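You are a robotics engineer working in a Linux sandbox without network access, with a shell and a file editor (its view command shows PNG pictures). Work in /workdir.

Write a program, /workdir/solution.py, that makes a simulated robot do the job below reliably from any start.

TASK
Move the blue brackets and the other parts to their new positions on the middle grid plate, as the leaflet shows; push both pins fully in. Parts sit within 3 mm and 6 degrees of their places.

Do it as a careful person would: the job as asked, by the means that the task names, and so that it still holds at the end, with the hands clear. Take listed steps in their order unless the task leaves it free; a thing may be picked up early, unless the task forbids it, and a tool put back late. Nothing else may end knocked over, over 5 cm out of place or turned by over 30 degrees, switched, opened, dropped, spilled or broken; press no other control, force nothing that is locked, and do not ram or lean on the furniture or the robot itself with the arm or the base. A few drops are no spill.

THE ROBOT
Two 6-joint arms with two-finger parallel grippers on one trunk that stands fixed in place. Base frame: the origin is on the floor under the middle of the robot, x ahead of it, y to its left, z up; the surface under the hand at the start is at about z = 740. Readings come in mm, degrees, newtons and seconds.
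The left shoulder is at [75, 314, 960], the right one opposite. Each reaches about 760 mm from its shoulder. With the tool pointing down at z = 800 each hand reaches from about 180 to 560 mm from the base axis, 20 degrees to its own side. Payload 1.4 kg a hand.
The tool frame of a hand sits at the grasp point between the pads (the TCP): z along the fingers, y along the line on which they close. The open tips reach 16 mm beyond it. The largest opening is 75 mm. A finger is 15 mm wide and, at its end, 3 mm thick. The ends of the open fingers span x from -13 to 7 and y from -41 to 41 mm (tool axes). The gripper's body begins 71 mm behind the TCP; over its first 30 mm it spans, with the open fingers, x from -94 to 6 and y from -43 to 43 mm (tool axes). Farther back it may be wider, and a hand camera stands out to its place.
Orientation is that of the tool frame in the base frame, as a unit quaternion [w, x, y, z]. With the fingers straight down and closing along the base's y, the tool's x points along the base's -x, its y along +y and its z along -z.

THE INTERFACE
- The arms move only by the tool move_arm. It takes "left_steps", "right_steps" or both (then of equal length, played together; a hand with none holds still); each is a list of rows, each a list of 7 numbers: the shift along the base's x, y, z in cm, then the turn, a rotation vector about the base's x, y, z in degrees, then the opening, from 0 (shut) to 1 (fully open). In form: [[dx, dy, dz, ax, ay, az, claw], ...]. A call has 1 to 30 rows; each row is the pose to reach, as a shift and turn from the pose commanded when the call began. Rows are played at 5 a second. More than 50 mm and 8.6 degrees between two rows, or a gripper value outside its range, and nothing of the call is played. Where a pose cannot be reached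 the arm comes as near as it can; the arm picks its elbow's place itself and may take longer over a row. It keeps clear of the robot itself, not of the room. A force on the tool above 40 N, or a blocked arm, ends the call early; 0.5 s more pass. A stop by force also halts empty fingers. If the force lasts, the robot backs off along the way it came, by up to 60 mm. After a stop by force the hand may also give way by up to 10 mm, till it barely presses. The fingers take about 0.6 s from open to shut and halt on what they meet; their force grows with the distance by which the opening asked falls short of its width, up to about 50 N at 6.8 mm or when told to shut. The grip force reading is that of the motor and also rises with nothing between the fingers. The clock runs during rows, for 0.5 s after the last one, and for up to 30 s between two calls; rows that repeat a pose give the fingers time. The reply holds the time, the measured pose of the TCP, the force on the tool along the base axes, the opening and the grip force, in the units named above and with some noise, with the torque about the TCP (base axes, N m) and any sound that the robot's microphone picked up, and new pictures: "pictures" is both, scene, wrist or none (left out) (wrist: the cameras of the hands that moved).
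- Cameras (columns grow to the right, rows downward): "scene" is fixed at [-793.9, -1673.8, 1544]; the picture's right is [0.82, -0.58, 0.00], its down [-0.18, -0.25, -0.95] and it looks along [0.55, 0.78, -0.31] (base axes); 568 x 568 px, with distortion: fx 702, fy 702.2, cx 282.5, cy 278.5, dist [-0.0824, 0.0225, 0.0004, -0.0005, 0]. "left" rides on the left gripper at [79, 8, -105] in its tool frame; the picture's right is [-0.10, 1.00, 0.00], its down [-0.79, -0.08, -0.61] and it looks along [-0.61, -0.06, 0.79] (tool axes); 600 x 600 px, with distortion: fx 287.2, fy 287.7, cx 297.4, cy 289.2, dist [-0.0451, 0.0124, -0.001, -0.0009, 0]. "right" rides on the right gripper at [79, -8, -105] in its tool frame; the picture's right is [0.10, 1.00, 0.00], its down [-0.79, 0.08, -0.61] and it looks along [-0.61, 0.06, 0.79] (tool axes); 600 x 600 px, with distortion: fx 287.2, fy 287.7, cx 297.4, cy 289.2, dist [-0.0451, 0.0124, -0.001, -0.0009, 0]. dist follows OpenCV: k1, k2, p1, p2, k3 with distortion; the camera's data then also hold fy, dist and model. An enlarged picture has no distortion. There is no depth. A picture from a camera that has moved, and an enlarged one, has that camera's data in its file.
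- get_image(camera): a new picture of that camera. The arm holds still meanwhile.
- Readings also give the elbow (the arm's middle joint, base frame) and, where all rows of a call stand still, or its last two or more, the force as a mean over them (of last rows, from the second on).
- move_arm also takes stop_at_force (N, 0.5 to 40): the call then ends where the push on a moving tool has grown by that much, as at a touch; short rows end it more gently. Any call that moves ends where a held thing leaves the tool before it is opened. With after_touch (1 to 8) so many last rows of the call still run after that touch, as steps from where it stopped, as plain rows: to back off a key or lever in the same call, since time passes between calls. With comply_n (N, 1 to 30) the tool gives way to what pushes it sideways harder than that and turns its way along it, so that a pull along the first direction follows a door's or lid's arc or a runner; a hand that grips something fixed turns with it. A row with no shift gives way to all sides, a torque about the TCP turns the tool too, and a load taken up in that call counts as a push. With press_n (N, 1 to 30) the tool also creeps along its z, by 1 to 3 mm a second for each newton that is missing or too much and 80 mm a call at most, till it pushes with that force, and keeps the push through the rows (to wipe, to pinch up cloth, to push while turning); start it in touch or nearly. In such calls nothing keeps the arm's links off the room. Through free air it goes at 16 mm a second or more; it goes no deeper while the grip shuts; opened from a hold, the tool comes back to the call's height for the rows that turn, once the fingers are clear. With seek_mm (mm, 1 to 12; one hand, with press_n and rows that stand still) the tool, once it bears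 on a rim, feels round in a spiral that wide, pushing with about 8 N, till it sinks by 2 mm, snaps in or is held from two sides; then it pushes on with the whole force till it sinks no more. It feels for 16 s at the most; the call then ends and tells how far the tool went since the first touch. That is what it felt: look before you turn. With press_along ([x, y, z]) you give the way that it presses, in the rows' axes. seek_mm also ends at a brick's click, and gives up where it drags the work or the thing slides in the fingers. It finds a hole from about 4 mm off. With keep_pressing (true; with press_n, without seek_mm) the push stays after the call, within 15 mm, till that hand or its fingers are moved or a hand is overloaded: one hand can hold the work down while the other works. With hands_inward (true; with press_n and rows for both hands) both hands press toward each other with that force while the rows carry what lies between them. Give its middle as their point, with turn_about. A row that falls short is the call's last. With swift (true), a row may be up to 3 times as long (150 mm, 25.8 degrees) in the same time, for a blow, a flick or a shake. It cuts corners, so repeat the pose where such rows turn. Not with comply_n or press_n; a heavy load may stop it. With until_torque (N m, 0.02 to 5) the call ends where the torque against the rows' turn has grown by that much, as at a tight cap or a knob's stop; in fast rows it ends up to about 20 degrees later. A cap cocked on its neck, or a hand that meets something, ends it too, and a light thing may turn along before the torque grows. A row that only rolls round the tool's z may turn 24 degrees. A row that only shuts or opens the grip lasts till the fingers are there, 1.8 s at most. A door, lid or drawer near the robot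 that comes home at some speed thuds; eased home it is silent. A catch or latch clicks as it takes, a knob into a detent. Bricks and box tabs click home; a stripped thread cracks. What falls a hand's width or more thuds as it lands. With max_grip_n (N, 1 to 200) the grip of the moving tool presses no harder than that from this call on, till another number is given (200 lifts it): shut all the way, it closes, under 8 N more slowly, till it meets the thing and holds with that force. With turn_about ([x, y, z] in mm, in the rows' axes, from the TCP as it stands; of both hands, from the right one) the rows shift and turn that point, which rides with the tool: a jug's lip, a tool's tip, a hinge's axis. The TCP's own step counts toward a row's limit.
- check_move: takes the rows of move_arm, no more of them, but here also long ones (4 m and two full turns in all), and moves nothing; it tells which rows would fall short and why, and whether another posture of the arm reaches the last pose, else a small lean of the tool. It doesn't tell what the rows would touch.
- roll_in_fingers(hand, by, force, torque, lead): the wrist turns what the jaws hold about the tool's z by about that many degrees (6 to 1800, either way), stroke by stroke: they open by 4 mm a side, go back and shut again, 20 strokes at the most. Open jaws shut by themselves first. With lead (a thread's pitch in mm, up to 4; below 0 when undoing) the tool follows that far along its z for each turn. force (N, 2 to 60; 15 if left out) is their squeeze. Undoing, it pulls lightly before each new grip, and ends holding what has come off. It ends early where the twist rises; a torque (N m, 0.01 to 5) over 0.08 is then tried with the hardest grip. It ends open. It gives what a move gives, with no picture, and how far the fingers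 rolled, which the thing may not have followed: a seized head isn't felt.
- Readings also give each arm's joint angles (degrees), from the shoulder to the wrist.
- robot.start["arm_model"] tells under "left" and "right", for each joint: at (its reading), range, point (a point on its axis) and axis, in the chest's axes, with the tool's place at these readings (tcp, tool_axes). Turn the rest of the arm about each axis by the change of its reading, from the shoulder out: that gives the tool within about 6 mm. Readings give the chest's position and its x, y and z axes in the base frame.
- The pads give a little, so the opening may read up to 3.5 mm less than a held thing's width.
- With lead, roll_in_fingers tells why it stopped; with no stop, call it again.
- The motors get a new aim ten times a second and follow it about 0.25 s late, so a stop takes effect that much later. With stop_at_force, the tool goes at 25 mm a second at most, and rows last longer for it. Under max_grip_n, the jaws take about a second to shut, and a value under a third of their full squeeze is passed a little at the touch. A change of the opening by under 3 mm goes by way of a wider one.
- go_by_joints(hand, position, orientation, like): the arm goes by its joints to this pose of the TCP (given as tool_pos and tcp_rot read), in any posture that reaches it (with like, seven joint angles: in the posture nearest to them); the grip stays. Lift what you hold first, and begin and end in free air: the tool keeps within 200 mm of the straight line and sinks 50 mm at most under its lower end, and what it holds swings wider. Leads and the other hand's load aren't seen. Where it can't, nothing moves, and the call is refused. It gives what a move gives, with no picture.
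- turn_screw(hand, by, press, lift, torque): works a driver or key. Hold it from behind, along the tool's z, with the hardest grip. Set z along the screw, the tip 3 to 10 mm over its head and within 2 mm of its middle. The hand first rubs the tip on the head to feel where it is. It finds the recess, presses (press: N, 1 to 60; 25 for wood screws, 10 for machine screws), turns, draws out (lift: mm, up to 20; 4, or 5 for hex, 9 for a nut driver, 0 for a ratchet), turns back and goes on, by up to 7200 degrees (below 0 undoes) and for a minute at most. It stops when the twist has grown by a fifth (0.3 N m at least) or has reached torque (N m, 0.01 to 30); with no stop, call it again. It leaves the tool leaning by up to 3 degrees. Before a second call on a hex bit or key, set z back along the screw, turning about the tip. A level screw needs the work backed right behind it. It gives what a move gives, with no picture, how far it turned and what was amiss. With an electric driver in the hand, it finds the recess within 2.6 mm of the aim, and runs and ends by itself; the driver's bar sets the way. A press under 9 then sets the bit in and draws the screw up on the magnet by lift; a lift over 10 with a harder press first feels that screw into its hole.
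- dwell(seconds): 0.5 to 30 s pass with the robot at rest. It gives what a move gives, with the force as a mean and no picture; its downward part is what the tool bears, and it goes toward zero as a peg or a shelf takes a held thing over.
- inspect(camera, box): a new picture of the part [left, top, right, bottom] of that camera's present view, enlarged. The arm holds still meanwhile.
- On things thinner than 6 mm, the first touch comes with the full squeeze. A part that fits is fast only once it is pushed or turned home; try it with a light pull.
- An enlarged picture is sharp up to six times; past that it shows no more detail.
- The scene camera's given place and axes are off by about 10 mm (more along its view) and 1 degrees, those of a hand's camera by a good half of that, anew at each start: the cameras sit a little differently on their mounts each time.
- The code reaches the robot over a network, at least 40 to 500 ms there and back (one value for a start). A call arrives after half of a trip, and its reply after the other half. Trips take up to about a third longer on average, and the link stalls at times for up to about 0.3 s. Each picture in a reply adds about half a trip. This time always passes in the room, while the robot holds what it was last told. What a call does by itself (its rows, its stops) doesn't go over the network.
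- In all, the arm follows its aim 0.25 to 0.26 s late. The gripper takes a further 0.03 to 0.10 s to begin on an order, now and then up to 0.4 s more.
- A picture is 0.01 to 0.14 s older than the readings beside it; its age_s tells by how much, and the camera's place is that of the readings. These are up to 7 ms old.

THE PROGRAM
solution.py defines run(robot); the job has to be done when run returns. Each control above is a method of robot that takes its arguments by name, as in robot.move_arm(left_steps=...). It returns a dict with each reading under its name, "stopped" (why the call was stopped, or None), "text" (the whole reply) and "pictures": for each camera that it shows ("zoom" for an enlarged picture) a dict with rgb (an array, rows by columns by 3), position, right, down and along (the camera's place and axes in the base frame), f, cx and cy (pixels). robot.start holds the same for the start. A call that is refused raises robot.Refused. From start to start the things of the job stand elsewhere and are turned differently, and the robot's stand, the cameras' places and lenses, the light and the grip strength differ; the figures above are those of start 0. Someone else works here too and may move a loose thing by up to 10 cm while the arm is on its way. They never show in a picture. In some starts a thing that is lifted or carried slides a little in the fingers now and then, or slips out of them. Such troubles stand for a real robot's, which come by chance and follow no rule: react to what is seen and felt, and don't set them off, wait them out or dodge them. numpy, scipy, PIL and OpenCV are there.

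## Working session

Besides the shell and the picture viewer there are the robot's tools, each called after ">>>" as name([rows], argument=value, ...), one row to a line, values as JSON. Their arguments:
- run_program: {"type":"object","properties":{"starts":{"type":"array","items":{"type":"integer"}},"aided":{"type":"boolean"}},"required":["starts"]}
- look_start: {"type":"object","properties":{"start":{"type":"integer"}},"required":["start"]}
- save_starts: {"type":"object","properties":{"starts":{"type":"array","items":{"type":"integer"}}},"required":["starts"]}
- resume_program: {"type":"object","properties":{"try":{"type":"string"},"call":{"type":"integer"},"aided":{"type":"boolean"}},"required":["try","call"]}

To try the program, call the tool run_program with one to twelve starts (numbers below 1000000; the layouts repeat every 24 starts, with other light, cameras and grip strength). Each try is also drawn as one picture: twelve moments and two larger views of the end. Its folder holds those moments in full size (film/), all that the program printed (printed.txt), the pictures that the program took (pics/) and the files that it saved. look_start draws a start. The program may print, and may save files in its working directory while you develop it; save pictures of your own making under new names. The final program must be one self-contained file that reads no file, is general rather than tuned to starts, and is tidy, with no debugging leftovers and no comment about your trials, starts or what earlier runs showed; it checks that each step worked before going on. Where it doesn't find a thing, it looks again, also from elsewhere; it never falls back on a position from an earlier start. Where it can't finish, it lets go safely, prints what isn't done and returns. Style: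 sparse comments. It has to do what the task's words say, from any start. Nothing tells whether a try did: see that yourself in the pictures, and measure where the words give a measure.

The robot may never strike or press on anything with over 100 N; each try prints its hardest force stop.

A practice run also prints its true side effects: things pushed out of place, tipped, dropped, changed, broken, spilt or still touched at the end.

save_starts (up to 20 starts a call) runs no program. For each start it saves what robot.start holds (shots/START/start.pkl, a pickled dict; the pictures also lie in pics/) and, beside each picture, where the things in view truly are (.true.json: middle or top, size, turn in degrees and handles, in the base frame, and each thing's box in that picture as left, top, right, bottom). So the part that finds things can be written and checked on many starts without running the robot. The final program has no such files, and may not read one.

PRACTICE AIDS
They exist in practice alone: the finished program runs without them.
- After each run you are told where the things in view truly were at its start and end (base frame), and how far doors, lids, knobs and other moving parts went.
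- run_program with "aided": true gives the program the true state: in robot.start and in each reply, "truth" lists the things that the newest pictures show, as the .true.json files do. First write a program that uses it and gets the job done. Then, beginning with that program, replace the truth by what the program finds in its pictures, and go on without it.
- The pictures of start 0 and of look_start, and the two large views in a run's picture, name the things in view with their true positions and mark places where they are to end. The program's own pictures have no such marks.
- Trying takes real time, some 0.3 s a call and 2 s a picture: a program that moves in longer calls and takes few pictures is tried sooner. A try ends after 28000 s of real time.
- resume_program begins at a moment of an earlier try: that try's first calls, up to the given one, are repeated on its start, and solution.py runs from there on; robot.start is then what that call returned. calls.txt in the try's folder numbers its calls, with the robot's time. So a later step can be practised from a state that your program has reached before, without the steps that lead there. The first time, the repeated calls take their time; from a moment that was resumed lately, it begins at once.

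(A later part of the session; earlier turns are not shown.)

>>> run_program(starts=[210,211,212,213,214,215,216,217,218,219,221], aided=false)

```text
start 210: the program ran to its end; ended at 704 s after 266 calls; force stops 0; side effects: none; picture: runs/034_start210/film.png
truly, at the start (base frame, mm): fork bracket middle [485.0, 270.0, 774.0], turned -90.0 degrees; fork bracket middle [510.0, -165.0, 774.0], turned 0.0 degrees; fork bracket middle [610.0, 345.0, 774.0], turned 0.0 degrees; riser middle [635.0, -240.0, 765.0], turned -90.0 degrees; riser middle [610.0, 245.0, 765.0], turned 0.0 degrees; rest pillar middle [485.0, -265.0, 768.0], turned -90.0 degrees; rest pillar middle [535.0, -265.0, 768.0], turned -90.0 degrees; test strip middle [645.0, 491.0, 755.0], turned -22.0 degrees; drilled link middle [529.0, -400.0, 753.0], turned 1.0 degrees; clevis pin middle [390.0, 477.0, 764.0], turned -114.0 degrees; clevis pin middle [370.0, 433.0, 764.0], turned -114.0 degrees; pin cradle middle [381.0, 454.0, 751.0], turned -114.0 degrees
truly, at the end (base frame, mm): fork bracket middle [546.0, 140.0, 794.0], turned -90.0 degrees; fork bracket middle [546.0, -10.0, 794.0], turned 90.0 degrees; fork bracket middle [470.0, -85.0, 774.0], turned 0.0 degrees; riser middle [545.0, 140.0, 765.0], turned -90.0 degrees; riser middle [545.0, -10.0, 765.0], turned -90.0 degrees; rest pillar middle [445.0, 115.0, 768.0], turned -45.0 degrees; rest pillar middle [445.0, 15.0, 768.0], turned -60.0 degrees; test strip middle [445.0, 64.0, 781.0], turned -90.0 degrees; drilled link middle [545.0, 65.0, 802.0], turned 90.0 degrees; clevis pin middle [543.0, 140.0, 801.0], turned -90.0 degrees; clevis pin middle [542.0, -10.0, 801.0], turned -90.0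 degrees; pin cradle middle [381.0, 454.0, 751.0], turned -114.0 degrees
All parts are in place and both pins are home.

start 211: the program ran to its end; ended at 723 s after 267 calls; force stops 0; side effects: none; picture: runs/034_start211/film.png
truly, at the start (base frame, mm): fork bracket middle [485.0, 270.0, 774.0], turned -90.0 degrees; fork bracket middle [510.0, -165.0, 774.0], turned 0.0 degrees; fork bracket middle [610.0, 345.0, 774.0], turned 0.0 degrees; riser middle [635.0, -240.0, 765.0], turned -90.0 degrees; riser middle [610.0, 245.0, 765.0], turned 0.0 degrees; rest pillar middle [485.0, -265.0, 768.0], turned -90.0 degrees; rest pillar middle [535.0, -265.0, 768.0], turned -90.0 degrees; test strip middle [692.0, 465.0, 755.0], turned -32.0 degrees; drilled link middle [518.0, -356.0, 753.0], turned 16.0 degrees; clevis pin middle [422.0, 502.0, 764.0], turned -57.0 degrees; clevis pin middle [448.0, 462.0, 764.0], turned -57.0 degrees; pin cradle middle [436.0, 483.0, 751.0], turned -57.0 degrees
truly, at the end (base frame, mm): fork bracket middle [546.0, 140.0, 794.0], turned -90.0 degrees; fork bracket middle [546.0, -10.0, 794.0], turned 90.0 degrees; fork bracket middle [470.0, -85.0, 774.0], turned 0.0 degrees; riser middle [545.0, 140.0, 765.0], turned -90.0 degrees; riser middle [545.0, -10.0, 765.0], turned -90.0 degrees; rest pillar middle [445.0, 115.0, 768.0], turned -46.0 degrees; rest pillar middle [445.0, 15.0, 768.0], turned -45.0 degrees; test strip middle [445.0, 65.0, 781.0], turned -90.0 degrees; drilled link middle [545.0, 65.0, 802.0], turned 90.0 degrees; clevis pin middle [542.0, -10.0, 801.0], turned -91.0 degrees; clevis pin middle [543.0, 140.0, 801.0], turned -90.0 degrees; pin cradle middle [439.0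, 480.0, 751.0], turned -56.0 degrees
All parts are in place and both pins are home.

start 212: the program ran to its end; ended at 706 s after 267 calls; force stops 0; side effects: none; picture: runs/034_start212/film.png
truly, at the start (base frame, mm): fork bracket middle [485.0, 270.0, 774.0], turned -90.0 degrees; fork bracket middle [510.0, -165.0, 774.0], turned 0.0 degrees; fork bracket middle [610.0, 345.0, 774.0], turned 0.0 degrees; riser middle [635.0, -240.0, 765.0], turned -90.0 degrees; riser middle [610.0, 245.0, 765.0], turned 0.0 degrees; rest pillar middle [485.0, -265.0, 768.0], turned -90.0 degrees; rest pillar middle [535.0, -265.0, 768.0], turned -90.0 degrees; test strip middle [699.0, 455.0, 755.0], turned -28.0 degrees; drilled link middle [451.0, -388.0, 753.0], turned 8.0 degrees; clevis pin middle [468.0, 464.0, 764.0], turned -64.0 degrees; clevis pin middle [490.0, 421.0, 764.0], turned -64.0 degrees; pin cradle middle [480.0, 443.0, 751.0], turned -64.0 degrees
truly, at the end (base frame, mm): fork bracket middle [546.0, -10.0, 794.0], turned -90.0 degrees; fork bracket middle [470.0, -85.0, 774.0], turned 0.0 degrees; fork bracket middle [546.0, 140.0, 794.0], turned -90.0 degrees; riser middle [545.0, 140.0, 765.0], turned 90.0 degrees; riser middle [545.0, -10.0, 765.0], turned -90.0 degrees; rest pillar middle [445.0, 115.0, 768.0], turned -47.0 degrees; rest pillar middle [445.0, 15.0, 768.0], turned -60.0 degrees; test strip middle [445.0, 65.0, 781.0], turned -90.0 degrees; drilled link middle [546.0, 64.0, 802.0], turned 90.0 degrees; clevis pin middle [543.0, -10.0, 801.0], turned -90.0 degrees; clevis pin middle [543.0, 140.0, 801.0], turned -90.0 degrees; pin cradle middle [480.0, 443.0, 751.0], turned -64.0 degrees
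All parts are in place and both pins are home.

start 213: the program ran to its end; ended at 745 s after 273 calls; force stops 0; side effects: none; picture: runs/034_start213/film.png
truly, at the start (base frame, mm): fork bracket middle [485.0, 270.0, 774.0], turned -90.0 degrees; fork bracket middle [510.0, -165.0, 774.0], turned 0.0 degrees; fork bracket middle [610.0, 345.0, 774.0], turned 0.0 degrees; riser middle [635.0, -240.0, 765.0], turned -90.0 degrees; riser middle [610.0, 245.0, 765.0], turned 0.0 degrees; rest pillar middle [485.0, -265.0, 768.0], turned -90.0 degrees; rest pillar middle [535.0, -265.0, 768.0], turned -90.0 degrees; test strip middle [566.0, 505.0, 755.0], turned -13.0 degrees; drilled link middle [439.0, -390.0, 753.0], turned 37.0 degrees; clevis pin middle [413.0, 493.0, 764.0], turned -117.0 degrees; clevis pin middle [391.0, 450.0, 764.0], turned -117.0 degrees; pin cradle middle [403.0, 471.0, 751.0], turned -117.0 degrees
truly, at the end (base frame, mm): fork bracket middle [546.0, 140.0, 794.0], turned -90.0 degrees; fork bracket middle [546.0, -10.0, 794.0], turned 90.0 degrees; fork bracket middle [470.0, -85.0, 774.0], turned 0.0 degrees; riser middle [545.0, 140.0, 765.0], turned -90.0 degrees; riser middle [545.0, -10.0, 765.0], turned -90.0 degrees; rest pillar middle [445.0, 115.0, 768.0], turned -44.0 degrees; rest pillar middle [445.0, 15.0, 768.0], turned 47.0 degrees; test strip middle [445.0, 65.0, 781.0], turned -90.0 degrees; drilled link middle [546.0, 65.0, 802.0], turned 90.0 degrees; clevis pin middle [543.0, 140.0, 801.0], turned -90.0 degrees; clevis pin middle [542.0, -10.0, 801.0], turned -91.0 degrees; pin cradle middle [402.0, 469.0, 751.0], turned -116.0 degrees; strip rest middle [566.0, 505.0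, 746.0], turned -13.0 degrees
All parts are in place and both pins are home.

start 214: the program ran to its end; ended at 721 s after 267 calls; force stops 0; side effects: none; picture: runs/034_start214/film.png
truly, at the start (base frame, mm): fork bracket middle [485.0, 270.0, 774.0], turned -90.0 degrees; fork bracket middle [510.0, -165.0, 774.0], turned 0.0 degrees; fork bracket middle [610.0, 345.0, 774.0], turned 0.0 degrees; riser middle [635.0, -240.0, 765.0], turned -90.0 degrees; riser middle [610.0, 245.0, 765.0], turned 0.0 degrees; rest pillar middle [485.0, -265.0, 768.0], turned -90.0 degrees; rest pillar middle [535.0, -265.0, 768.0], turned -90.0 degrees; test strip middle [585.0, 444.0, 755.0], turned 21.0 degrees; drilled link middle [528.0, -363.0, 753.0], turned 22.0 degrees; clevis pin middle [417.0, 501.0, 764.0], turned -69.0 degrees; clevis pin middle [435.0, 456.0, 764.0], turned -69.0 degrees; pin cradle middle [427.0, 479.0, 751.0], turned -69.0 degrees; strip rest middle [585.0, 444.0, 746.0], turned 21.0 degrees
truly, at the end (base frame, mm): fork bracket middle [546.0, 140.0, 794.0], turned -90.0 degrees; fork bracket middle [546.0, -10.0, 794.0], turned 90.0 degrees; fork bracket middle [470.0, -85.0, 774.0], turned 0.0 degrees; riser middle [545.0, 140.0, 765.0], turned -90.0 degrees; riser middle [545.0, -10.0, 765.0], turned -90.0 degrees; rest pillar middle [445.0, 115.0, 768.0], turned -45.0 degrees; rest pillar middle [445.0, 15.0, 768.0], turned -45.0 degrees; test strip middle [445.0, 65.0, 781.0], turned -90.0 degrees; drilled link middle [545.0, 65.0, 802.0], turned 90.0 degrees; clevis pin middle [542.0, -10.0, 801.0], turned -90.0 degrees; clevis pin middle [543.0, 140.0, 801.0], turned -90.0 degrees; pin cradle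 middle [427.0, 479.0, 751.0], turned -69.0 degrees; strip rest middle [585.0, 444.0, 746.0], turned 21.0 degrees
Looking again, since the yellow riser slipped out of the fingers.
All parts are in place and both pins are home.

start 215: the program ran to its end; ended at 712 s after 252 calls; force stops 0; side effects: none; picture: runs/034_start215/film.png
truly, at the start (base frame, mm): fork bracket middle [485.0, 270.0, 774.0], turned -90.0 degrees; fork bracket middle [510.0, -165.0, 774.0], turned 0.0 degrees; fork bracket middle [610.0, 345.0, 774.0], turned 0.0 degrees; riser middle [635.0, -240.0, 765.0], turned -90.0 degrees; riser middle [610.0, 245.0, 765.0], turned 0.0 degrees; rest pillar middle [485.0, -265.0, 768.0], turned -90.0 degrees; rest pillar middle [535.0, -265.0, 768.0], turned -90.0 degrees; test strip middle [551.0, 462.0, 755.0], turned -31.0 degrees; drilled link middle [573.0, -390.0, 753.0], turned -32.0 degrees; clevis pin middle [394.0, 451.0, 764.0], turned -61.0 degrees; clevis pin middle [417.0, 409.0, 764.0], turned -61.0 degrees; pin cradle middle [407.0, 430.0, 751.0], turned -61.0 degrees; strip rest middle [551.0, 462.0, 746.0], turned -31.0 degrees
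truly, at the end (base frame, mm): fork bracket middle [546.0, 140.0, 794.0], turned -90.0 degrees; fork bracket middle [546.0, -10.0, 794.0], turned 90.0 degrees; fork bracket middle [470.0, -85.0, 774.0], turned 0.0 degrees; riser middle [545.0, 140.0, 765.0], turned -90.0 degrees; riser middle [545.0, -10.0, 765.0], turned -90.0 degrees; rest pillar middle [445.0, 115.0, 768.0], turned -45.0 degrees; rest pillar middle [445.0, 15.0, 768.0], turned -60.0 degrees; test strip middle [444.0, 65.0, 781.0], turned -90.0 degrees; drilled link middle [546.0, 65.0, 802.0], turned 90.0 degrees; clevis pin middle [542.0, -10.0, 801.0], turned -90.0 degrees; clevis pin middle [543.0, 140.0, 801.0], turned -90.0 degrees; pin cradle middle [410.0, 429.0, 751.0], turned -62.0 degrees; strip rest middle [551.0, 462.0, 746.0], turned -31.0 degrees
All parts are in place and both pins are home.

start 216: the program ran to its end; ended at 712 s after 254 calls; force stops 0; side effects: none; picture: runs/034_start216/film.png
truly, at the start (base frame, mm): fork bracket middle [485.0, 270.0, 774.0], turned -90.0 degrees; fork bracket middle [510.0, -165.0, 774.0], turned 0.0 degrees; fork bracket middle [610.0, 345.0, 774.0], turned 0.0 degrees; riser middle [635.0, -240.0, 765.0], turned -90.0 degrees; riser middle [610.0, 245.0, 765.0], turned 0.0 degrees; rest pillar middle [485.0, -265.0, 768.0], turned -90.0 degrees; rest pillar middle [535.0, -265.0, 768.0], turned -90.0 degrees; test strip middle [664.0, 437.0, 755.0], turned 19.0 degrees; drilled link middle [491.0, -387.0, 753.0], turned -26.0 degrees; clevis pin middle [490.0, 468.0, 764.0], turned -102.0 degrees; clevis pin middle [480.0, 421.0, 764.0], turned -102.0 degrees; pin cradle middle [486.0, 444.0,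 751.0], turned -102.0 degrees
truly, at the end (base frame, mm): fork bracket middle [546.0, 140.0, 794.0], turned -90.0 degrees; fork bracket middle [545.0, -10.0, 794.0], turned 91.0 degrees; fork bracket middle [470.0, -85.0, 774.0], turned 0.0 degrees; riser middle [545.0, 140.0, 765.0], turned 90.0 degrees; riser middle [545.0, -10.0, 765.0], turned -90.0 degrees; rest pillar middle [445.0, 115.0, 768.0], turned -45.0 degrees; rest pillar middle [445.0, 15.0, 768.0], turned -60.0 degrees; test strip middle [445.0, 65.0, 781.0], turned -90.0 degrees; drilled link middle [545.0, 65.0, 802.0], turned 90.0 degrees; clevis pin middle [543.0, 140.0, 801.0], turned -90.0 degrees; clevis pin middle [541.0, -10.0, 801.0], turned -90.0 degrees; pin cradle middle [486.0, 444.0, 751.0], turned -102.0 degrees
All parts are in place and both pins are home.

start 217: the program ran to its end; ended at 768 s after 270 calls; force stops 0; side effects: none; picture: runs/034_start217/film.png
truly, at the start (base frame, mm): fork bracket middle [485.0, 270.0, 774.0], turned -90.0 degrees; fork bracket middle [510.0, -165.0, 774.0], turned 0.0 degrees; fork bracket middle [610.0, 345.0, 774.0], turned 0.0 degrees; riser middle [635.0, -240.0, 765.0], turned -90.0 degrees; riser middle [610.0, 245.0, 765.0], turned 0.0 degrees; rest pillar middle [485.0, -265.0, 768.0], turned -90.0 degrees; rest pillar middle [535.0, -265.0, 768.0], turned -90.0 degrees; test strip middle [693.0, 448.0, 755.0], turned 24.0 degrees; drilled link middle [471.0, -399.0, 753.0], turned 11.0 degrees; clevis pin middle [383.0, 369.0, 764.0], turned -88.0 degrees; clevis pin middle [385.0, 321.0, 764.0], turned -88.0 degrees; pin cradle middle [386.0, 345.0, 751.0], turned -88.0 degrees
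truly, at the end (base frame, mm): fork bracket middle [546.0, 140.0, 794.0], turned -90.0 degrees; fork bracket middle [546.0, -10.0, 794.0], turned 90.0 degrees; fork bracket middle [470.0, -85.0, 774.0], turned 0.0 degrees; riser middle [545.0, 140.0, 765.0], turned -90.0 degrees; riser middle [545.0, -10.0, 765.0], turned -90.0 degrees; rest pillar middle [445.0, 115.0, 768.0], turned -45.0 degrees; rest pillar middle [445.0, 15.0, 768.0], turned -45.0 degrees; test strip middle [444.0, 65.0, 781.0], turned -90.0 degrees; drilled link middle [545.0, 65.0, 802.0], turned 90.0 degrees; clevis pin middle [543.0, 140.0, 801.0], turned -90.0 degrees; clevis pin middle [542.0, -10.0, 801.0], turned -90.0 degrees; pin cradle middle [387.0, 344.0, 751.0], turned -89.0 degrees
All parts are in place and both pins are home.

start 218: the program ran to its end; ended at 904 s after 324 calls; force stops 0; side effects: none; picture: runs/034_start218/film.png
truly, at the start (base frame, mm): fork bracket middle [485.0, 270.0, 774.0], turned -90.0 degrees; fork bracket middle [510.0, -165.0, 774.0], turned 0.0 degrees; fork bracket middle [610.0, 345.0, 774.0], turned 0.0 degrees; riser middle [635.0, -240.0, 765.0], turned -90.0 degrees; riser middle [610.0, 245.0, 765.0], turned 0.0 degrees; rest pillar middle [485.0, -265.0, 768.0], turned -90.0 degrees; rest pillar middle [535.0, -265.0, 768.0], turned -90.0 degrees; test strip middle [707.0, 442.0, 755.0], turned -32.0 degrees; drilled link middle [515.0, -364.0, 753.0], turned 24.0 degrees; clevis pin middle [485.0, 476.0, 764.0], turned -86.0 degrees; clevis pin middle [488.0, 428.0, 764.0], turned -86.0 degrees; pin cradle middle [488.0, 452.0, 751.0], turned -86.0 degrees
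truly, at the end (base frame, mm): fork bracket middle [546.0, 140.0, 794.0], turned -90.0 degrees; fork bracket middle [546.0, -10.0, 794.0], turned 90.0 degrees; fork bracket middle [470.0, -85.0, 774.0], turned 0.0 degrees; riser middle [545.0, 140.0, 765.0], turned 90.0 degrees; riser middle [545.0, -10.0, 765.0], turned -90.0 degrees; rest pillar middle [445.0, 115.0, 768.0], turned -45.0 degrees; rest pillar middle [445.0, 15.0, 768.0], turned -56.0 degrees; test strip middle [446.0, 65.0, 781.0], turned -90.0 degrees; drilled link middle [546.0, 65.0, 802.0], turned 90.0 degrees; clevis pin middle [542.0, 140.0, 801.0], turned -90.0 degrees; clevis pin middle [542.0, -10.0, 801.0], turned -90.0 degrees; pin cradle middle [488.0, 452.0, 751.0], turned -86.0 degrees
Looking again, since the second pillar slipped out of the fingers.
All parts are in place and both pins are home.

start 219: the program ran to its end; ended at 742 s after 272 calls; force stops 0; side effects: none; picture: runs/034_start219/film.png
truly, at the start (base frame, mm): fork bracket middle [485.0, 270.0, 774.0], turned -90.0 degrees; fork bracket middle [510.0, -165.0, 774.0], turned 0.0 degrees; fork bracket middle [610.0, 345.0, 774.0], turned 0.0 degrees; riser middle [635.0, -240.0, 765.0], turned -90.0 degrees; riser middle [610.0, 245.0, 765.0], turned 0.0 degrees; rest pillar middle [485.0, -265.0, 768.0], turned -90.0 degrees; rest pillar middle [535.0, -265.0, 768.0], turned -90.0 degrees; test strip middle [572.0, 494.0, 755.0], turned 4.0 degrees; drilled link middle [467.0, -405.0, 753.0], turned -11.0 degrees; clevis pin middle [445.0, 495.0, 764.0], turned -77.0 degrees; clevis pin middle [455.0, 448.0, 764.0], turned -77.0 degrees; pin cradle middle [451.0, 472.0,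 751.0], turned -77.0 degrees; strip rest middle [572.0, 494.0, 746.0], turned 4.0 degrees
truly, at the end (base frame, mm): fork bracket middle [546.0, 140.0, 794.0], turned -90.0 degrees; fork bracket middle [546.0, -10.0, 794.0], turned 90.0 degrees; fork bracket middle [470.0, -85.0, 774.0], turned 0.0 degrees; riser middle [545.0, 140.0, 765.0], turned -90.0 degrees; riser middle [545.0, -10.0, 765.0], turned -90.0 degrees; rest pillar middle [445.0, 115.0, 768.0], turned -45.0 degrees; rest pillar middle [445.0, 15.0, 768.0], turned -60.0 degrees; test strip middle [445.0, 65.0, 781.0], turned -90.0 degrees; drilled link middle [545.0, 65.0, 802.0], turned 90.0 degrees; clevis pin middle [542.0, -10.0, 801.0], turned -90.0 degrees; clevis pin middle [543.0, 140.0, 801.0], turned -90.0 degrees; pin cradle middle [451.0, 472.0, 751.0], turned -77.0 degrees; strip rest middle [572.0, 494.0, 746.0], turned 4.0 degrees
Looking again, since the first bracket slipped out of the fingers.
All parts are in place and both pins are home.

start 221: the program ran to its end; ended at 755 s after 274 calls; force stops 0; side effects: none; picture: runs/034_start221/film.png
truly, at the start (base frame, mm): fork bracket middle [485.0, 270.0, 774.0], turned -90.0 degrees; fork bracket middle [510.0, -165.0, 774.0], turned 0.0 degrees; fork bracket middle [610.0, 345.0, 774.0], turned 0.0 degrees; riser middle [635.0, -240.0, 765.0], turned -90.0 degrees; riser middle [610.0, 245.0, 765.0], turned 0.0 degrees; rest pillar middle [485.0, -265.0, 768.0], turned -90.0 degrees; rest pillar middle [535.0, -265.0, 768.0], turned -90.0 degrees; test strip middle [653.0, 469.0, 755.0], turned -34.0 degrees; drilled link middle [441.0, -402.0, 753.0], turned -25.0 degrees; clevis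 pin middle [450.0, 505.0, 764.0], turned -103.0 degrees; clevis pin middle [439.0, 458.0, 764.0], turned -103.0 degrees; pin cradle middle [446.0, 481.0, 751.0], turned -103.0 degrees
truly, at the end (base frame, mm): fork bracket middle [546.0, -10.0, 794.0], turned -90.0 degrees; fork bracket middle [470.0, -85.0, 774.0], turned 0.0 degrees; fork bracket middle [546.0, 140.0, 794.0], turned -90.0 degrees; riser middle [545.0, 140.0, 765.0], turned -90.0 degrees; riser middle [545.0, -10.0, 765.0], turned -90.0 degrees; rest pillar middle [445.0, 115.0, 768.0], turned -45.0 degrees; rest pillar middle [445.0, 15.0, 768.0], turned -45.0 degrees; test strip middle [446.0, 65.0, 781.0], turned -90.0 degrees; drilled link middle [545.0, 65.0, 802.0], turned 90.0 degrees; clevis pin middle [542.0, -10.0, 801.0], turned -90.0 degrees; clevis pin middle [542.0, 140.0, 801.0], turned -90.0 degrees; pin cradle middle [446.0, 481.0, 751.0], turned -104.0 degrees; strip rest middle [653.0, 469.0, 746.0], turned -34.0 degrees
Looking again, since the red riser slipped out of the fingers.
All parts are in place and both pins are home.
```

View /workdir/runs/034_start218/film.png

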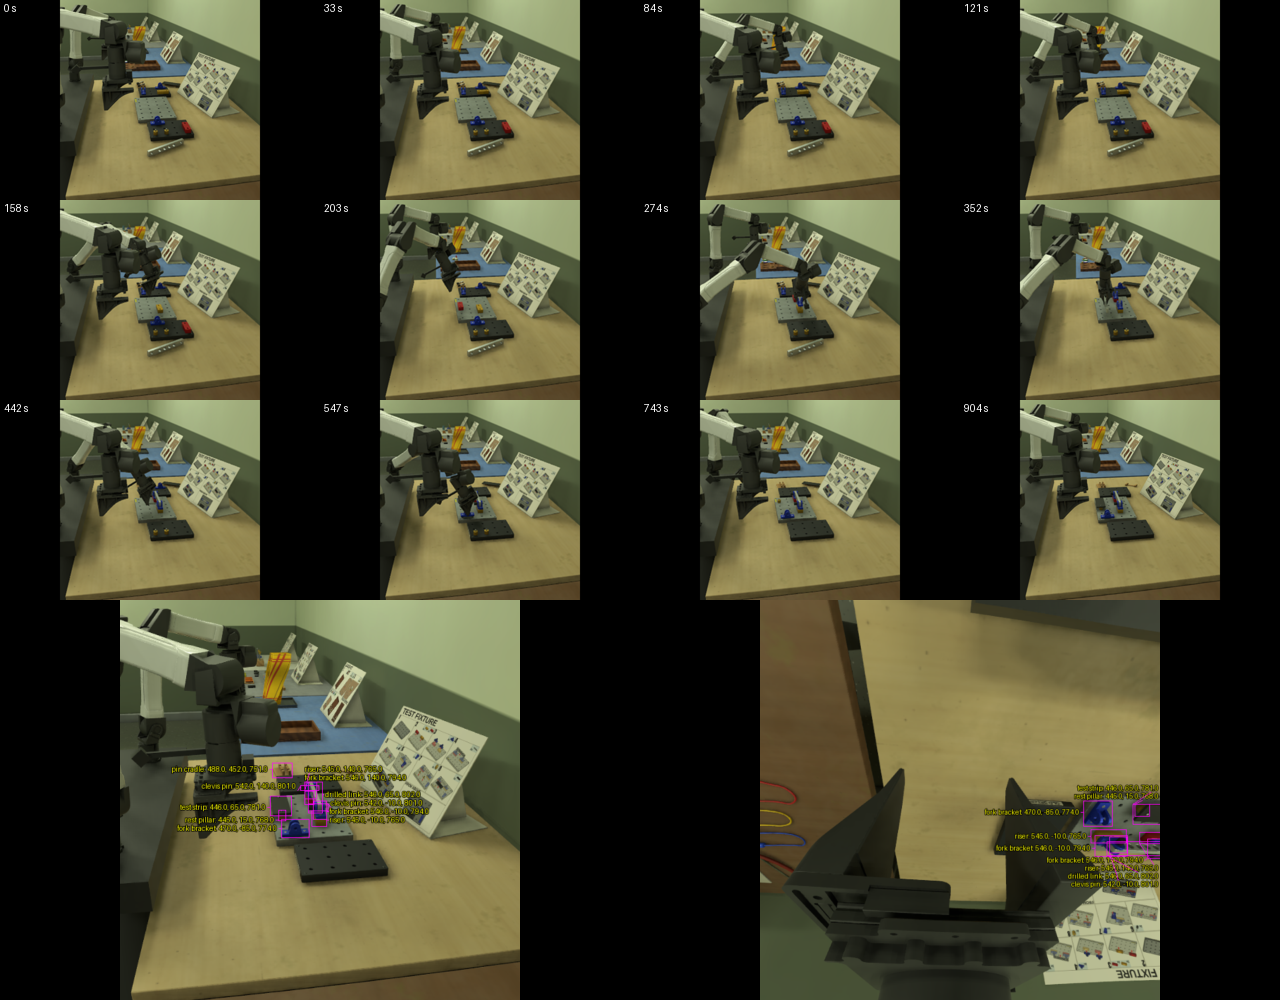

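```bash
cd /workdir && sed -n 1,450p solution.py
```

```text
"""Rebuilds the test fixture on the middle grid plate, guided by the hand cameras.

Poses are 4x4 matrices in mm. The hole grids fix where a camera truly is; parts are
found by fitting their outlines to the edges in its picture.
"""
import itertools
from collections import namedtuple
from functools import cached_property, lru_cache

import cv2
import numpy as np
from scipy.spatial import ConvexHull
from scipy.spatial.transform import Rotation

PITCH = 50.0
TABLE, PLATE_TOP = 740.0, 760.0
EYE = 23.1
WIDEST = 75.0
ROUNDS, ATTEMPTS = 4, 6
WORKSPACE = (200, -620), (800, 620)
PARKING, HANDOVER = 3.0, 6.0
LEAST_BEND = 25.0
EASE = 3.0
SURE = 0.82
MOST_LAG = np.array([8, 8, 12, 3, 3, 3])
JOINTS = [0, 1, 3, 4, 5, 6]
MEETING = np.array([400.0, 0, 880])
PAD = np.array([-1.5, 0, 10])
UP = np.array([0.0, 0.0, 1.0])


# ---------------------------------------------------------------- poses

def pose(p=(0, 0, 0), turn=(0, 0, 0)):
    T = np.eye(4)
    T[:3, :3] = cv2.Rodrigues(np.radians(np.array(turn, float)))[0]
    T[:3, 3] = p
    return T


def inv(T):
    out = np.eye(4)
    out[:3, :3] = T[:3, :3].T
    out[:3, 3] = -T[:3, :3].T @ T[:3, 3]
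    return out


def apply(T, P):
    return np.asarray(P, float) @ T[:3, :3].T + T[:3, 3]


def nudge(T, d):
    """Shifts by d[:3] and turns by d[3:] degrees about the pose's origin, in base axes."""
    out = pose(T[:3, 3] + d[:3], d[3:] if len(d) > 3 else (0, 0, 0))
    out[:3, :3] = out[:3, :3] @ T[:3, :3]
    return out


def gap(A, B):
    """The nudge that takes B to A."""
    turn = Rotation.from_matrix(A[:3, :3] @ B[:3, :3].T).as_rotvec(degrees=True)
    return np.r_[A[:3, 3] - B[:3, 3], turn]


def norm(v):
    return np.linalg.norm(v, axis=-1)


def unit(v):
    return v / np.maximum(norm(v), 1e-9)[..., None]


def spread(sigmas, T=None):
    """Covariance of a pose from its sigmas along T's axes, or along the base's."""
    A = np.kron(np.eye(2), np.eye(3) if T is None else T[:3, :3])
    return A @ np.diag(np.square(np.array(sigmas, float))) @ A.T


# ---------------------------------------------------------------- shapes

def trace(ends, inner, eye, step):
    """Points along edges, their outward normals, and points that must be in sight for them."""
    run = ends[:, 1] - ends[:, 0]
    total = np.r_[0, np.cumsum(norm(run))]
    s = np.arange(step / 2, total[-1], step)
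    i = np.searchsorted(total, s) - 1
    P = ends[i, 0] + unit(run[i]) * (s - total[i])[:, None]
    N = unit(np.cross(run[i], P - eye))
    N *= np.sign(((P - inner) * N).sum(1))[:, None]
    return P, N, P + 0.3 * N + 1.2 * unit(eye - P)


class Solid:
    """A convex piece: its face planes, and its edges with the two faces at each."""
    tone = 0

    def __init__(self, points, drawn=True):
        hull = ConvexHull(points)
        self.drawn = drawn
        self.points = hull.points[hull.vertices]
        self.centre = self.points.mean(0)
        self.radius = norm(self.points - self.centre).max()
        _, first, face = np.unique(np.round(hull.equations, 3) + 0.0, axis=0,
                                   return_index=True, return_inverse=True)
        face = face.ravel()
        self.planes = hull.equations[first]
        edges = np.array([(*np.delete(hull.simplices[i], k), face[i], face[j])
                          for i, row in enumerate(hull.neighbors) for k, j in enumerate(row)
                          if face[i] < face[j]])
        self.ends = hull.points[edges[:, :2]]
        self.faces = edges[:, 2:]

    def depth(self, P):
        """Signed distance of points, below zero inside."""
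        return (P @ self.planes[:, :3].T + self.planes[:, 3]).max(-1)

    def blocks(self, eye, P, grow):
        a = self.planes[:, :3] @ eye + self.planes[:, 3] - grow
        b = (P - eye) @ self.planes[:, :3].T
        b[np.abs(b) < 1e-9] = 1e-9
        t = -a / b
        enter = np.where(b < 0, t, 0).max(1)
        leave = np.where(b > 0, t, 1).min(1)
        return enter < np.minimum(leave, 1)

    def outline(self, eye, step):
        front = self.planes[:, :3] @ eye + self.planes[:, 3] > 0
        return trace(self.ends[front[self.faces[:, 0]] != front[self.faces[:, 1]]], self.centre, eye, step)


class Wire:
    """A run of edges that is always seen as a silhouette."""
    drawn, tone = True, 0

    def __init__(self, points):
        self.centre = points.mean(0)
        self.ends = np.stack([points[:-1], points[1:]], 1)

    def outline(self, eye, step):
        return trace(self.ends, self.centre, eye, step)


class Ring:
    """A disc or a chamfered bore in a face; tone is -1 if darker inside, 1 if lighter."""
    drawn = True

    def __init__(self, centre, radius, tone=0, chamfer=0.0, axis=UP):
        self.centre, self.axis = np.array(centre, float), np.array(axis, float)
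        self.radius, self.tone, self.chamfer = radius, tone, chamfer
        u = unit(np.cross(self.axis, (1.0, 0.1, 0.2)))
        self.plane = np.array([u, np.cross(self.axis, u)])

    def outline(self, eye, step):
        out = arc(1, int(np.clip(9 * self.radius / step, 6, 24))) @ self.plane
        sight = unit(eye - self.centre)
        rise = sight @ self.axis
        rim = self.centre + (self.radius + self.chamfer) * out
        P = np.where((out @ sight > rise)[:, None], rim, rim - self.chamfer * (out + self.axis))
        N = unit(np.cross(np.cross(self.axis, out), P - eye))
        N *= np.sign((N * out).sum(1))[:, None]
        seen = slice(None if rise > 0.3 else 0)
        return P[seen], N[seen], rim[seen] + 0.4 * self.axis


def bevel(profile, lo, hi, c):
    """A convex outline drawn out from lo to hi along z, with chamfered rims."""
    profile = np.array(profile, float)
    side = unit(np.roll(profile, -1, 0) - profile)
    out = np.c_[side[:, 1], -side[:, 0]]
    out *= np.sign(((profile - profile.mean(0)) * out).sum(1))[:, None]
    both = out + np.roll(out, 1, 0)
    inner = profile - c * both / (both * out).sum(1)[:, None]
    return np.vstack([np.c_[ring, np.full(len(ring), z)] for ring, z in
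                      ((inner, lo), (profile, lo + c), (profile, hi - c), (inner, hi))])


def arc(r, n=24, lo=0.0, hi=360.0):
    a = np.radians(np.linspace(lo, hi, n, endpoint=hi - lo < 360))
    return r * np.c_[np.cos(a), np.sin(a)]


def slab(length, width, lo, hi, corner=1.5, c=0.6):
    centres = np.array([(1, 1), (-1, 1), (-1, -1), (1, -1)]) * (length / 2 - corner, width / 2 - corner)
    profile = np.vstack([p + arc(corner, 3, 90 * k, 90 * k + 90) for k, p in enumerate(centres)])
    return bevel(profile, lo, hi, c)


def lathe(*radius_at_z, n=20):
    return np.vstack([np.c_[arc(r, n), np.full(n, z)] for r, z in radius_at_z])


def box(x, y, z):
    return np.array(list(itertools.product(x, y, z)), float)


# ---------------------------------------------------------------- pictures

class View:
    """One picture with its lens, and the pose from which it is believed to be taken."""

    def __init__(self, picture):
        self.rgb = np.asarray(picture["rgb"], np.float32)
        self.smooth = cv2.GaussianBlur(self.rgb, (0, 0), 0.6)
        self.f = np.array([picture["f"], picture.get("fy", picture["f"])], float)
        self.c = np.array([picture["cx"], picture["cy"]], float)
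        self.dist = np.array(picture.get("dist", np.zeros(5)), float)
        axes = np.array([picture["right"], picture["down"], picture["along"]], float).T
        self.read = pose(picture["position"])
        self.read[:3, :3] = Rotation.from_matrix(axes).as_matrix()
        self.T = self.read

    @cached_property
    def edge_distance(self):
        """For each of eight edge directions, how far every pixel is from such an edge."""
        lifted = cv2.GaussianBlur(np.sqrt(self.rgb + 6) * 160, (0, 0), 1.0)
        gx, gy = cv2.Sobel(lifted, -1, 1, 0), cv2.Sobel(lifted, -1, 0, 1)
        best = np.hypot(gx, gy).argmax(2)[..., None]
        gx, gy = (np.take_along_axis(g, best, 2)[..., 0] for g in (gx, gy))
        edges = cv2.Canny(gx.astype(np.int16), gy.astype(np.int16), 130, 230, L2gradient=True) > 0
        angle = np.arctan2(gy, gx) * 8 / np.pi
        return np.stack([cv2.distanceTransform(np.uint8(~edges | (np.abs((angle - k + 4) % 8 - 4) > 1.1)),
                                               cv2.DIST_L2, 3) for k in range(8)])

    @property
    def eye(self):
        return self.T[:3, 3]

    def project(self, P):
        X = (P - self.eye) @ self.T[:3, :3]
        z = np.maximum(X[..., 2], 1e-3)
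        x, y = np.clip(X[..., 0] / z, -2, 2), np.clip(X[..., 1] / z, -2, 2)
        k1, k2, p1, p2, k3 = self.dist
        r = x * x + y * y
        g = 1 + r * (k1 + r * (k2 + r * k3))
        return np.stack([x * g + 2 * p1 * x * y + p2 * (r + 2 * x * x),
                         y * g + p1 * (r + 2 * y * y) + 2 * p2 * x * y], -1) * self.f + self.c

    def inside(self, uv, margin=3):
        size = np.array(self.rgb.shape[1::-1])
        return ((uv > margin) & (uv < size - 1 - margin)).all(-1)

    def rays(self, uv):
        K = np.array([[self.f[0], 0, self.c[0]], [0, self.f[1], self.c[1]], [0, 0, 1]])
        xy = cv2.undistortPoints(np.array(uv, float).reshape(-1, 1, 2), K, self.dist).reshape(-1, 2)
        return unit(np.c_[xy, np.ones(len(xy))] @ self.T[:3, :3].T)

    def on_level(self, uv, z):
        rays = self.rays(uv)
        return self.eye + rays * ((z - self.eye[2]) / np.minimum(rays[:, 2], -0.02))[:, None]

    def sample(self, uv, image=None):
        uv = uv.astype(np.float32)
        return cv2.remap(self.smooth if image is None else image, uv[..., 0], uv[..., 1],
                         cv2.INTER_LINEAR, borderMode=cv2.BORDER_REPLICATE)


# ---------------------------------------------------------------- fitting outlines to edges

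class Thing:
    """A model (solids and rings) at a pose; grow widens what it is taken to hide."""

    def __init__(self, name, model, T, grow=0.0):
        self.name, self.model, self.T, self.grow = name, model, T, grow
        self.solids = [piece for piece in model if isinstance(piece, Solid)]

    @cached_property
    def radius(self):
        return max(norm(solid.points).max() for solid in self.solids)

    def at(self, T):
        return Thing(self.name, self.model, T, self.grow)

    def hides(self, eye, P, grow):
        back = inv(self.T)
        eye, P = apply(back, eye), apply(back, P)
        sight = unit(P - eye)
        hidden = np.zeros(len(P), bool)
        for solid in self.solids:
            near = norm(np.cross(solid.centre - eye, sight)) < solid.radius + 2 * grow
            if near.any():
                hidden[near] |= solid.blocks(eye, P[near], grow)
        return hidden

    def depth(self, P, within=15.0):
        P = apply(inv(self.T), P)
        depth = np.full(len(P), float(within))
        for solid in self.solids:
            near = norm(P - solid.centre) < solid.radius + within
            if near.any():
                depth[near] = np.minimum(depth[near], solid.depth(P[near]))
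        return depth


class Outline:
    """The visible edge points of some things, and how a nudge about pivot moves them."""

    def __init__(self, view, things, others, pivot, step):
        rows = [np.zeros((0, 10))]
        for thing in things:
            eye = apply(inv(thing.T), view.eye)
            for piece in thing.model:
                if piece.drawn:
                    P, N, lit = piece.outline(eye, max(step * norm(piece.centre - eye) / view.f[0], 0.5))
                    rows.append(np.c_[apply(thing.T, P), N @ thing.T[:3, :3].T, apply(thing.T, lit),
                                      np.full(len(P), piece.tone)])
        rows = np.vstack(rows)
        keep = view.inside(view.project(rows[:, :3]), 5) & ((rows[:, :3] - view.eye) @ view.T[:3, 2] > 25)
        for thing, grow in [(t, 0.0) for t in things] + [(t, t.grow) for t in others]:
            keep[keep] = ~thing.hides(view.eye, rows[keep, 6:9], grow)
        self.P, N, self.tone = rows[keep, :3], rows[keep, 3:6], rows[keep, 9]
        self.uv = view.project(self.P)
        by_shift = np.stack([view.project(self.P + 0.1 * e) - self.uv for e in np.eye(3)], -1) / 0.1
        self.motion = np.concatenate([by_shift, np.radians(np.cross((self.P - pivot)[:, None], by_shift))], -1)
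        along = unit(np.einsum("nij,nj->ni", by_shift, np.cross(N, self.P - view.eye)))
        across = along[:, ::-1] * (1, -1)
        scale = np.einsum("ni,nij,nj->n", across, by_shift, N)
        self.normal, self.scale = across * np.sign(scale)[:, None], np.abs(scale)
        self.J = np.einsum("ni,nij->nj", self.normal, self.motion)

    def search(self, view, cov, centre):
        """Beam search for the nudge that lays the points on edges of their direction."""
        pick = np.linspace(0, len(self.uv) - 1, min(len(self.uv), 220)).astype(int)
        L = np.linalg.cholesky(cov + 1e-9 * np.eye(6))
        A = (self.motion[pick] @ L).reshape(-1, 6)
        _, reach, axes = np.linalg.svd(A, full_matrices=False)
        reach, L, A = reach / np.sqrt(len(pick)), L @ axes.T, (A @ axes.T).astype(np.float32)
        uv = (self.uv[pick] + self.motion[pick] @ centre).astype(np.float32)
        bins = np.round(np.arctan2(self.normal[pick, 1], self.normal[pick, 0]) * 8 / np.pi).astype(int) % 8
        distance = view.edge_distance
        rng = np.random.default_rng(0)
        tolerance = np.clip(reach[0] / 5, 1.5, 7)
        z = 1.3 * rng.standard_normal((5000 if reach[0] > 10 else 1500, 6))
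        while True:
            at = uv + (z.astype(np.float32) @ A.T).reshape(len(z), -1, 2) + 0.5
            d = distance[bins, at[..., 1].astype(int).clip(0, distance.shape[1] - 1),
                         at[..., 0].astype(int).clip(0, distance.shape[2] - 1)]
            score = (1 / (1 + (d / tolerance) ** 2)).mean(1) - 0.004 * (z ** 2).sum(1)
            if tolerance < 1.2:
                return centre + L @ z[score.argmax()]
            best = z[np.argsort(-score)[:40]]
            jitter = np.minimum(0.6 * tolerance / np.maximum(reach, 1e-6), 0.6)
            z = np.vstack([best, (best + jitter * rng.standard_normal((45, *best.shape))).reshape(-1, 6)])
            tolerance *= 0.72

    def measure(self, view, span):
        """Offset of the best edge along each normal in pixels, and its weight."""
        s = np.arange(-span - 1, span + 1.01, 0.5)
        line = self.uv[:, None] + s[:, None] * self.normal[:, None]
        side = 0.8 * self.normal[:, None, ::-1] * (1, -1)
        profile = (view.sample(line - side) + view.sample(line) + view.sample(line + side)) / 3
        change = profile[:, 2:] - profile[:, :-2]
        strength = norm(change) * (self.tone[:, None] * change.sum(2) <= 0)
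        a, b, c = strength[:, :-2], strength[:, 1:-1], strength[:, 2:]
        merit = b * ((b >= a) & (b > c)) * np.exp(-0.5 * (s[2:-2] / (0.7 * span)) ** 2)
        n, k = np.arange(len(merit)), merit.argmax(1)
        a, b, c = a[n, k], b[n, k], c[n, k]
        offset = s[2:-2][k] + 0.25 * (a - c) / np.minimum(a - 2 * b + c, -1e-6) * (merit[n, k] > 0)
        contrast = b / np.sqrt(profile.mean((1, 2)) + 6) * (merit[n, k] > 0)
        return offset, np.clip((contrast - 0.3) / 0.9, 0, 1)


class Fit:
    """Moves things as one body, within cov about pivot, till their outlines lie on edges."""

    def __init__(self, view, things, others, pivot, cov, step=5.0):
        self.move, self.support, self.info = np.eye(4), 0.0, np.zeros((6, 6))
        self.cov, self.nudge, d = cov, np.zeros(6), np.zeros(6)
        prior, frame = np.linalg.inv(cov + 1e-9 * np.eye(6)), pose(pivot)
        left = cov
        for span in (None, None, 3.0, 2.0, 2.0):
            moved = [t.at(self.move @ t.T) for t in things]
            outline = Outline(view, moved, others, pivot + d[:3], step)
            self.count = len(outline.uv)
            if self.count < 12:
                self.move, self.support = np.eye(4), 0.0
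                return
            if span is None:
                if np.einsum("ni,ij,nj->n", outline.J, left, outline.J).mean() < 1.5:
                    continue
                change, left = outline.search(view, left, np.zeros(6)), cov / 25
            else:
                offset, weight = outline.measure(view, span)
                sigma = np.hypot(0.3, 0.2 * outline.scale)
                change = np.zeros(6)
                for _ in range(5):
                    miss = (offset - outline.J @ change) / sigma
                    w = weight / sigma ** 2 / (1 + (miss / span) ** 2) ** 2 * min(1, (25 / self.count) ** 0.7)
                    self.info = outline.J.T * w @ outline.J
                    change = np.linalg.solve(self.info + prior, outline.J.T @ (w * offset) - prior @ d)
                self.support = ((weight > 0) & (np.abs(miss) < 2.8)).mean()
            d = gap(nudge(nudge(frame, d), change), frame)
            self.move = nudge(frame, d) @ inv(frame)
        self.nudge, self.cov = d, np.linalg.inv(self.info + prior)


# ---------------------------------------------------------------- the kit (origin at the seat, x along the part)

def grid(nx, ny):
    return box(np.arange(nx) - (nx - 1) / 2, np.arange(ny) - (ny - 1) / 2, [0]) * PITCH


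def peg(x):
    return Solid(lathe((4, 0), (4, -7), (2.6, -10), n=12) + (x, 0, 0))


def plate_model(nx, ny):
    return [Solid(slab(nx * PITCH - 0.2, ny * PITCH - 0.2, -20, 0, 4, 0.8)),
            *(Ring(p, 4.2, -1, 1.2) for p in grid(nx, ny))]


def riser_model():
    return [Solid(slab(74, 28, 0, 20, 2)), peg(-25), peg(25), *(Ring((x, 0, 20), 4.1, -1, 1.2) for x in (-25, 25))]


def bracket_model():
    profile = np.vstack([[(-17, 7), (17, 7)], arc(14, 13, 5, 175) + (0, EYE)])
    lugs = [Solid(bevel(profile, y, y + 7, 0.5)[:, [0, 2, 1]]) for y in (-14, 7)]
    return [Solid(slab(70, 28, 0, 9, 2)), *lugs, peg(-25), peg(25), *(Ring((x, 0, 9.2), 4, 1) for x in (-25, 25))]


def pillar_model():
    return [Solid(lathe((9.4, 0), (10, 0.6), (10, 17.6), (9.4, 18.2), n=28)),
            Solid(lathe((3, 17), (3, 24.5), (1.5, 27), n=12)), peg(0)]


def link_model():
    return [Solid(slab(180, 26, -6, 6, 4)[:, [0, 2, 1]] + (0, 0, 13)),
            *(Ring((x, 6 * side, 13), 7, 0, 1.2, (0, side, 0)) for x in (-36, -12, 12, 36) for side in (-1, 1))]


def strip_model():
    return [Solid(slab(130, 50, 0, 6, 3, 0.4)), *(Ring((x, 0, 6), 3.6, 0, 1) for x in (-50, 50))]


def pin_model():
    """Its origin is under the head, and x runs to the tip."""
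    return [Solid(lathe((7.3, -16), (8, -15.3), (8, -0.5), (7.5, 0))[:, [2, 0, 1]]),
            Solid(lathe((4, -1), (4, 31), (1.8, 38), n=12)[:, [2, 0, 1]])]


def cradle_model():
    """The room that the cradle may take up to either side of one of its pins."""
    rails = [Solid(box(x, y, (4, 23)), drawn=False) for x in ((7, 15), (29, 37)) for y in ((-69, -4.5), (4.5, 69))]
    return [Solid(box((-17.5, 39.5), (-69, 69), (0, 8)), drawn=False), *rails]


HOLE = Solid(lathe((6.5, 0), (6.5, -0.5), n=10))
TRUNK = Thing("trunk", [Solid(box((-200, 180), (-455, 455), (-120, 130)), drawn=False)], pose(TABLE * UP))
```

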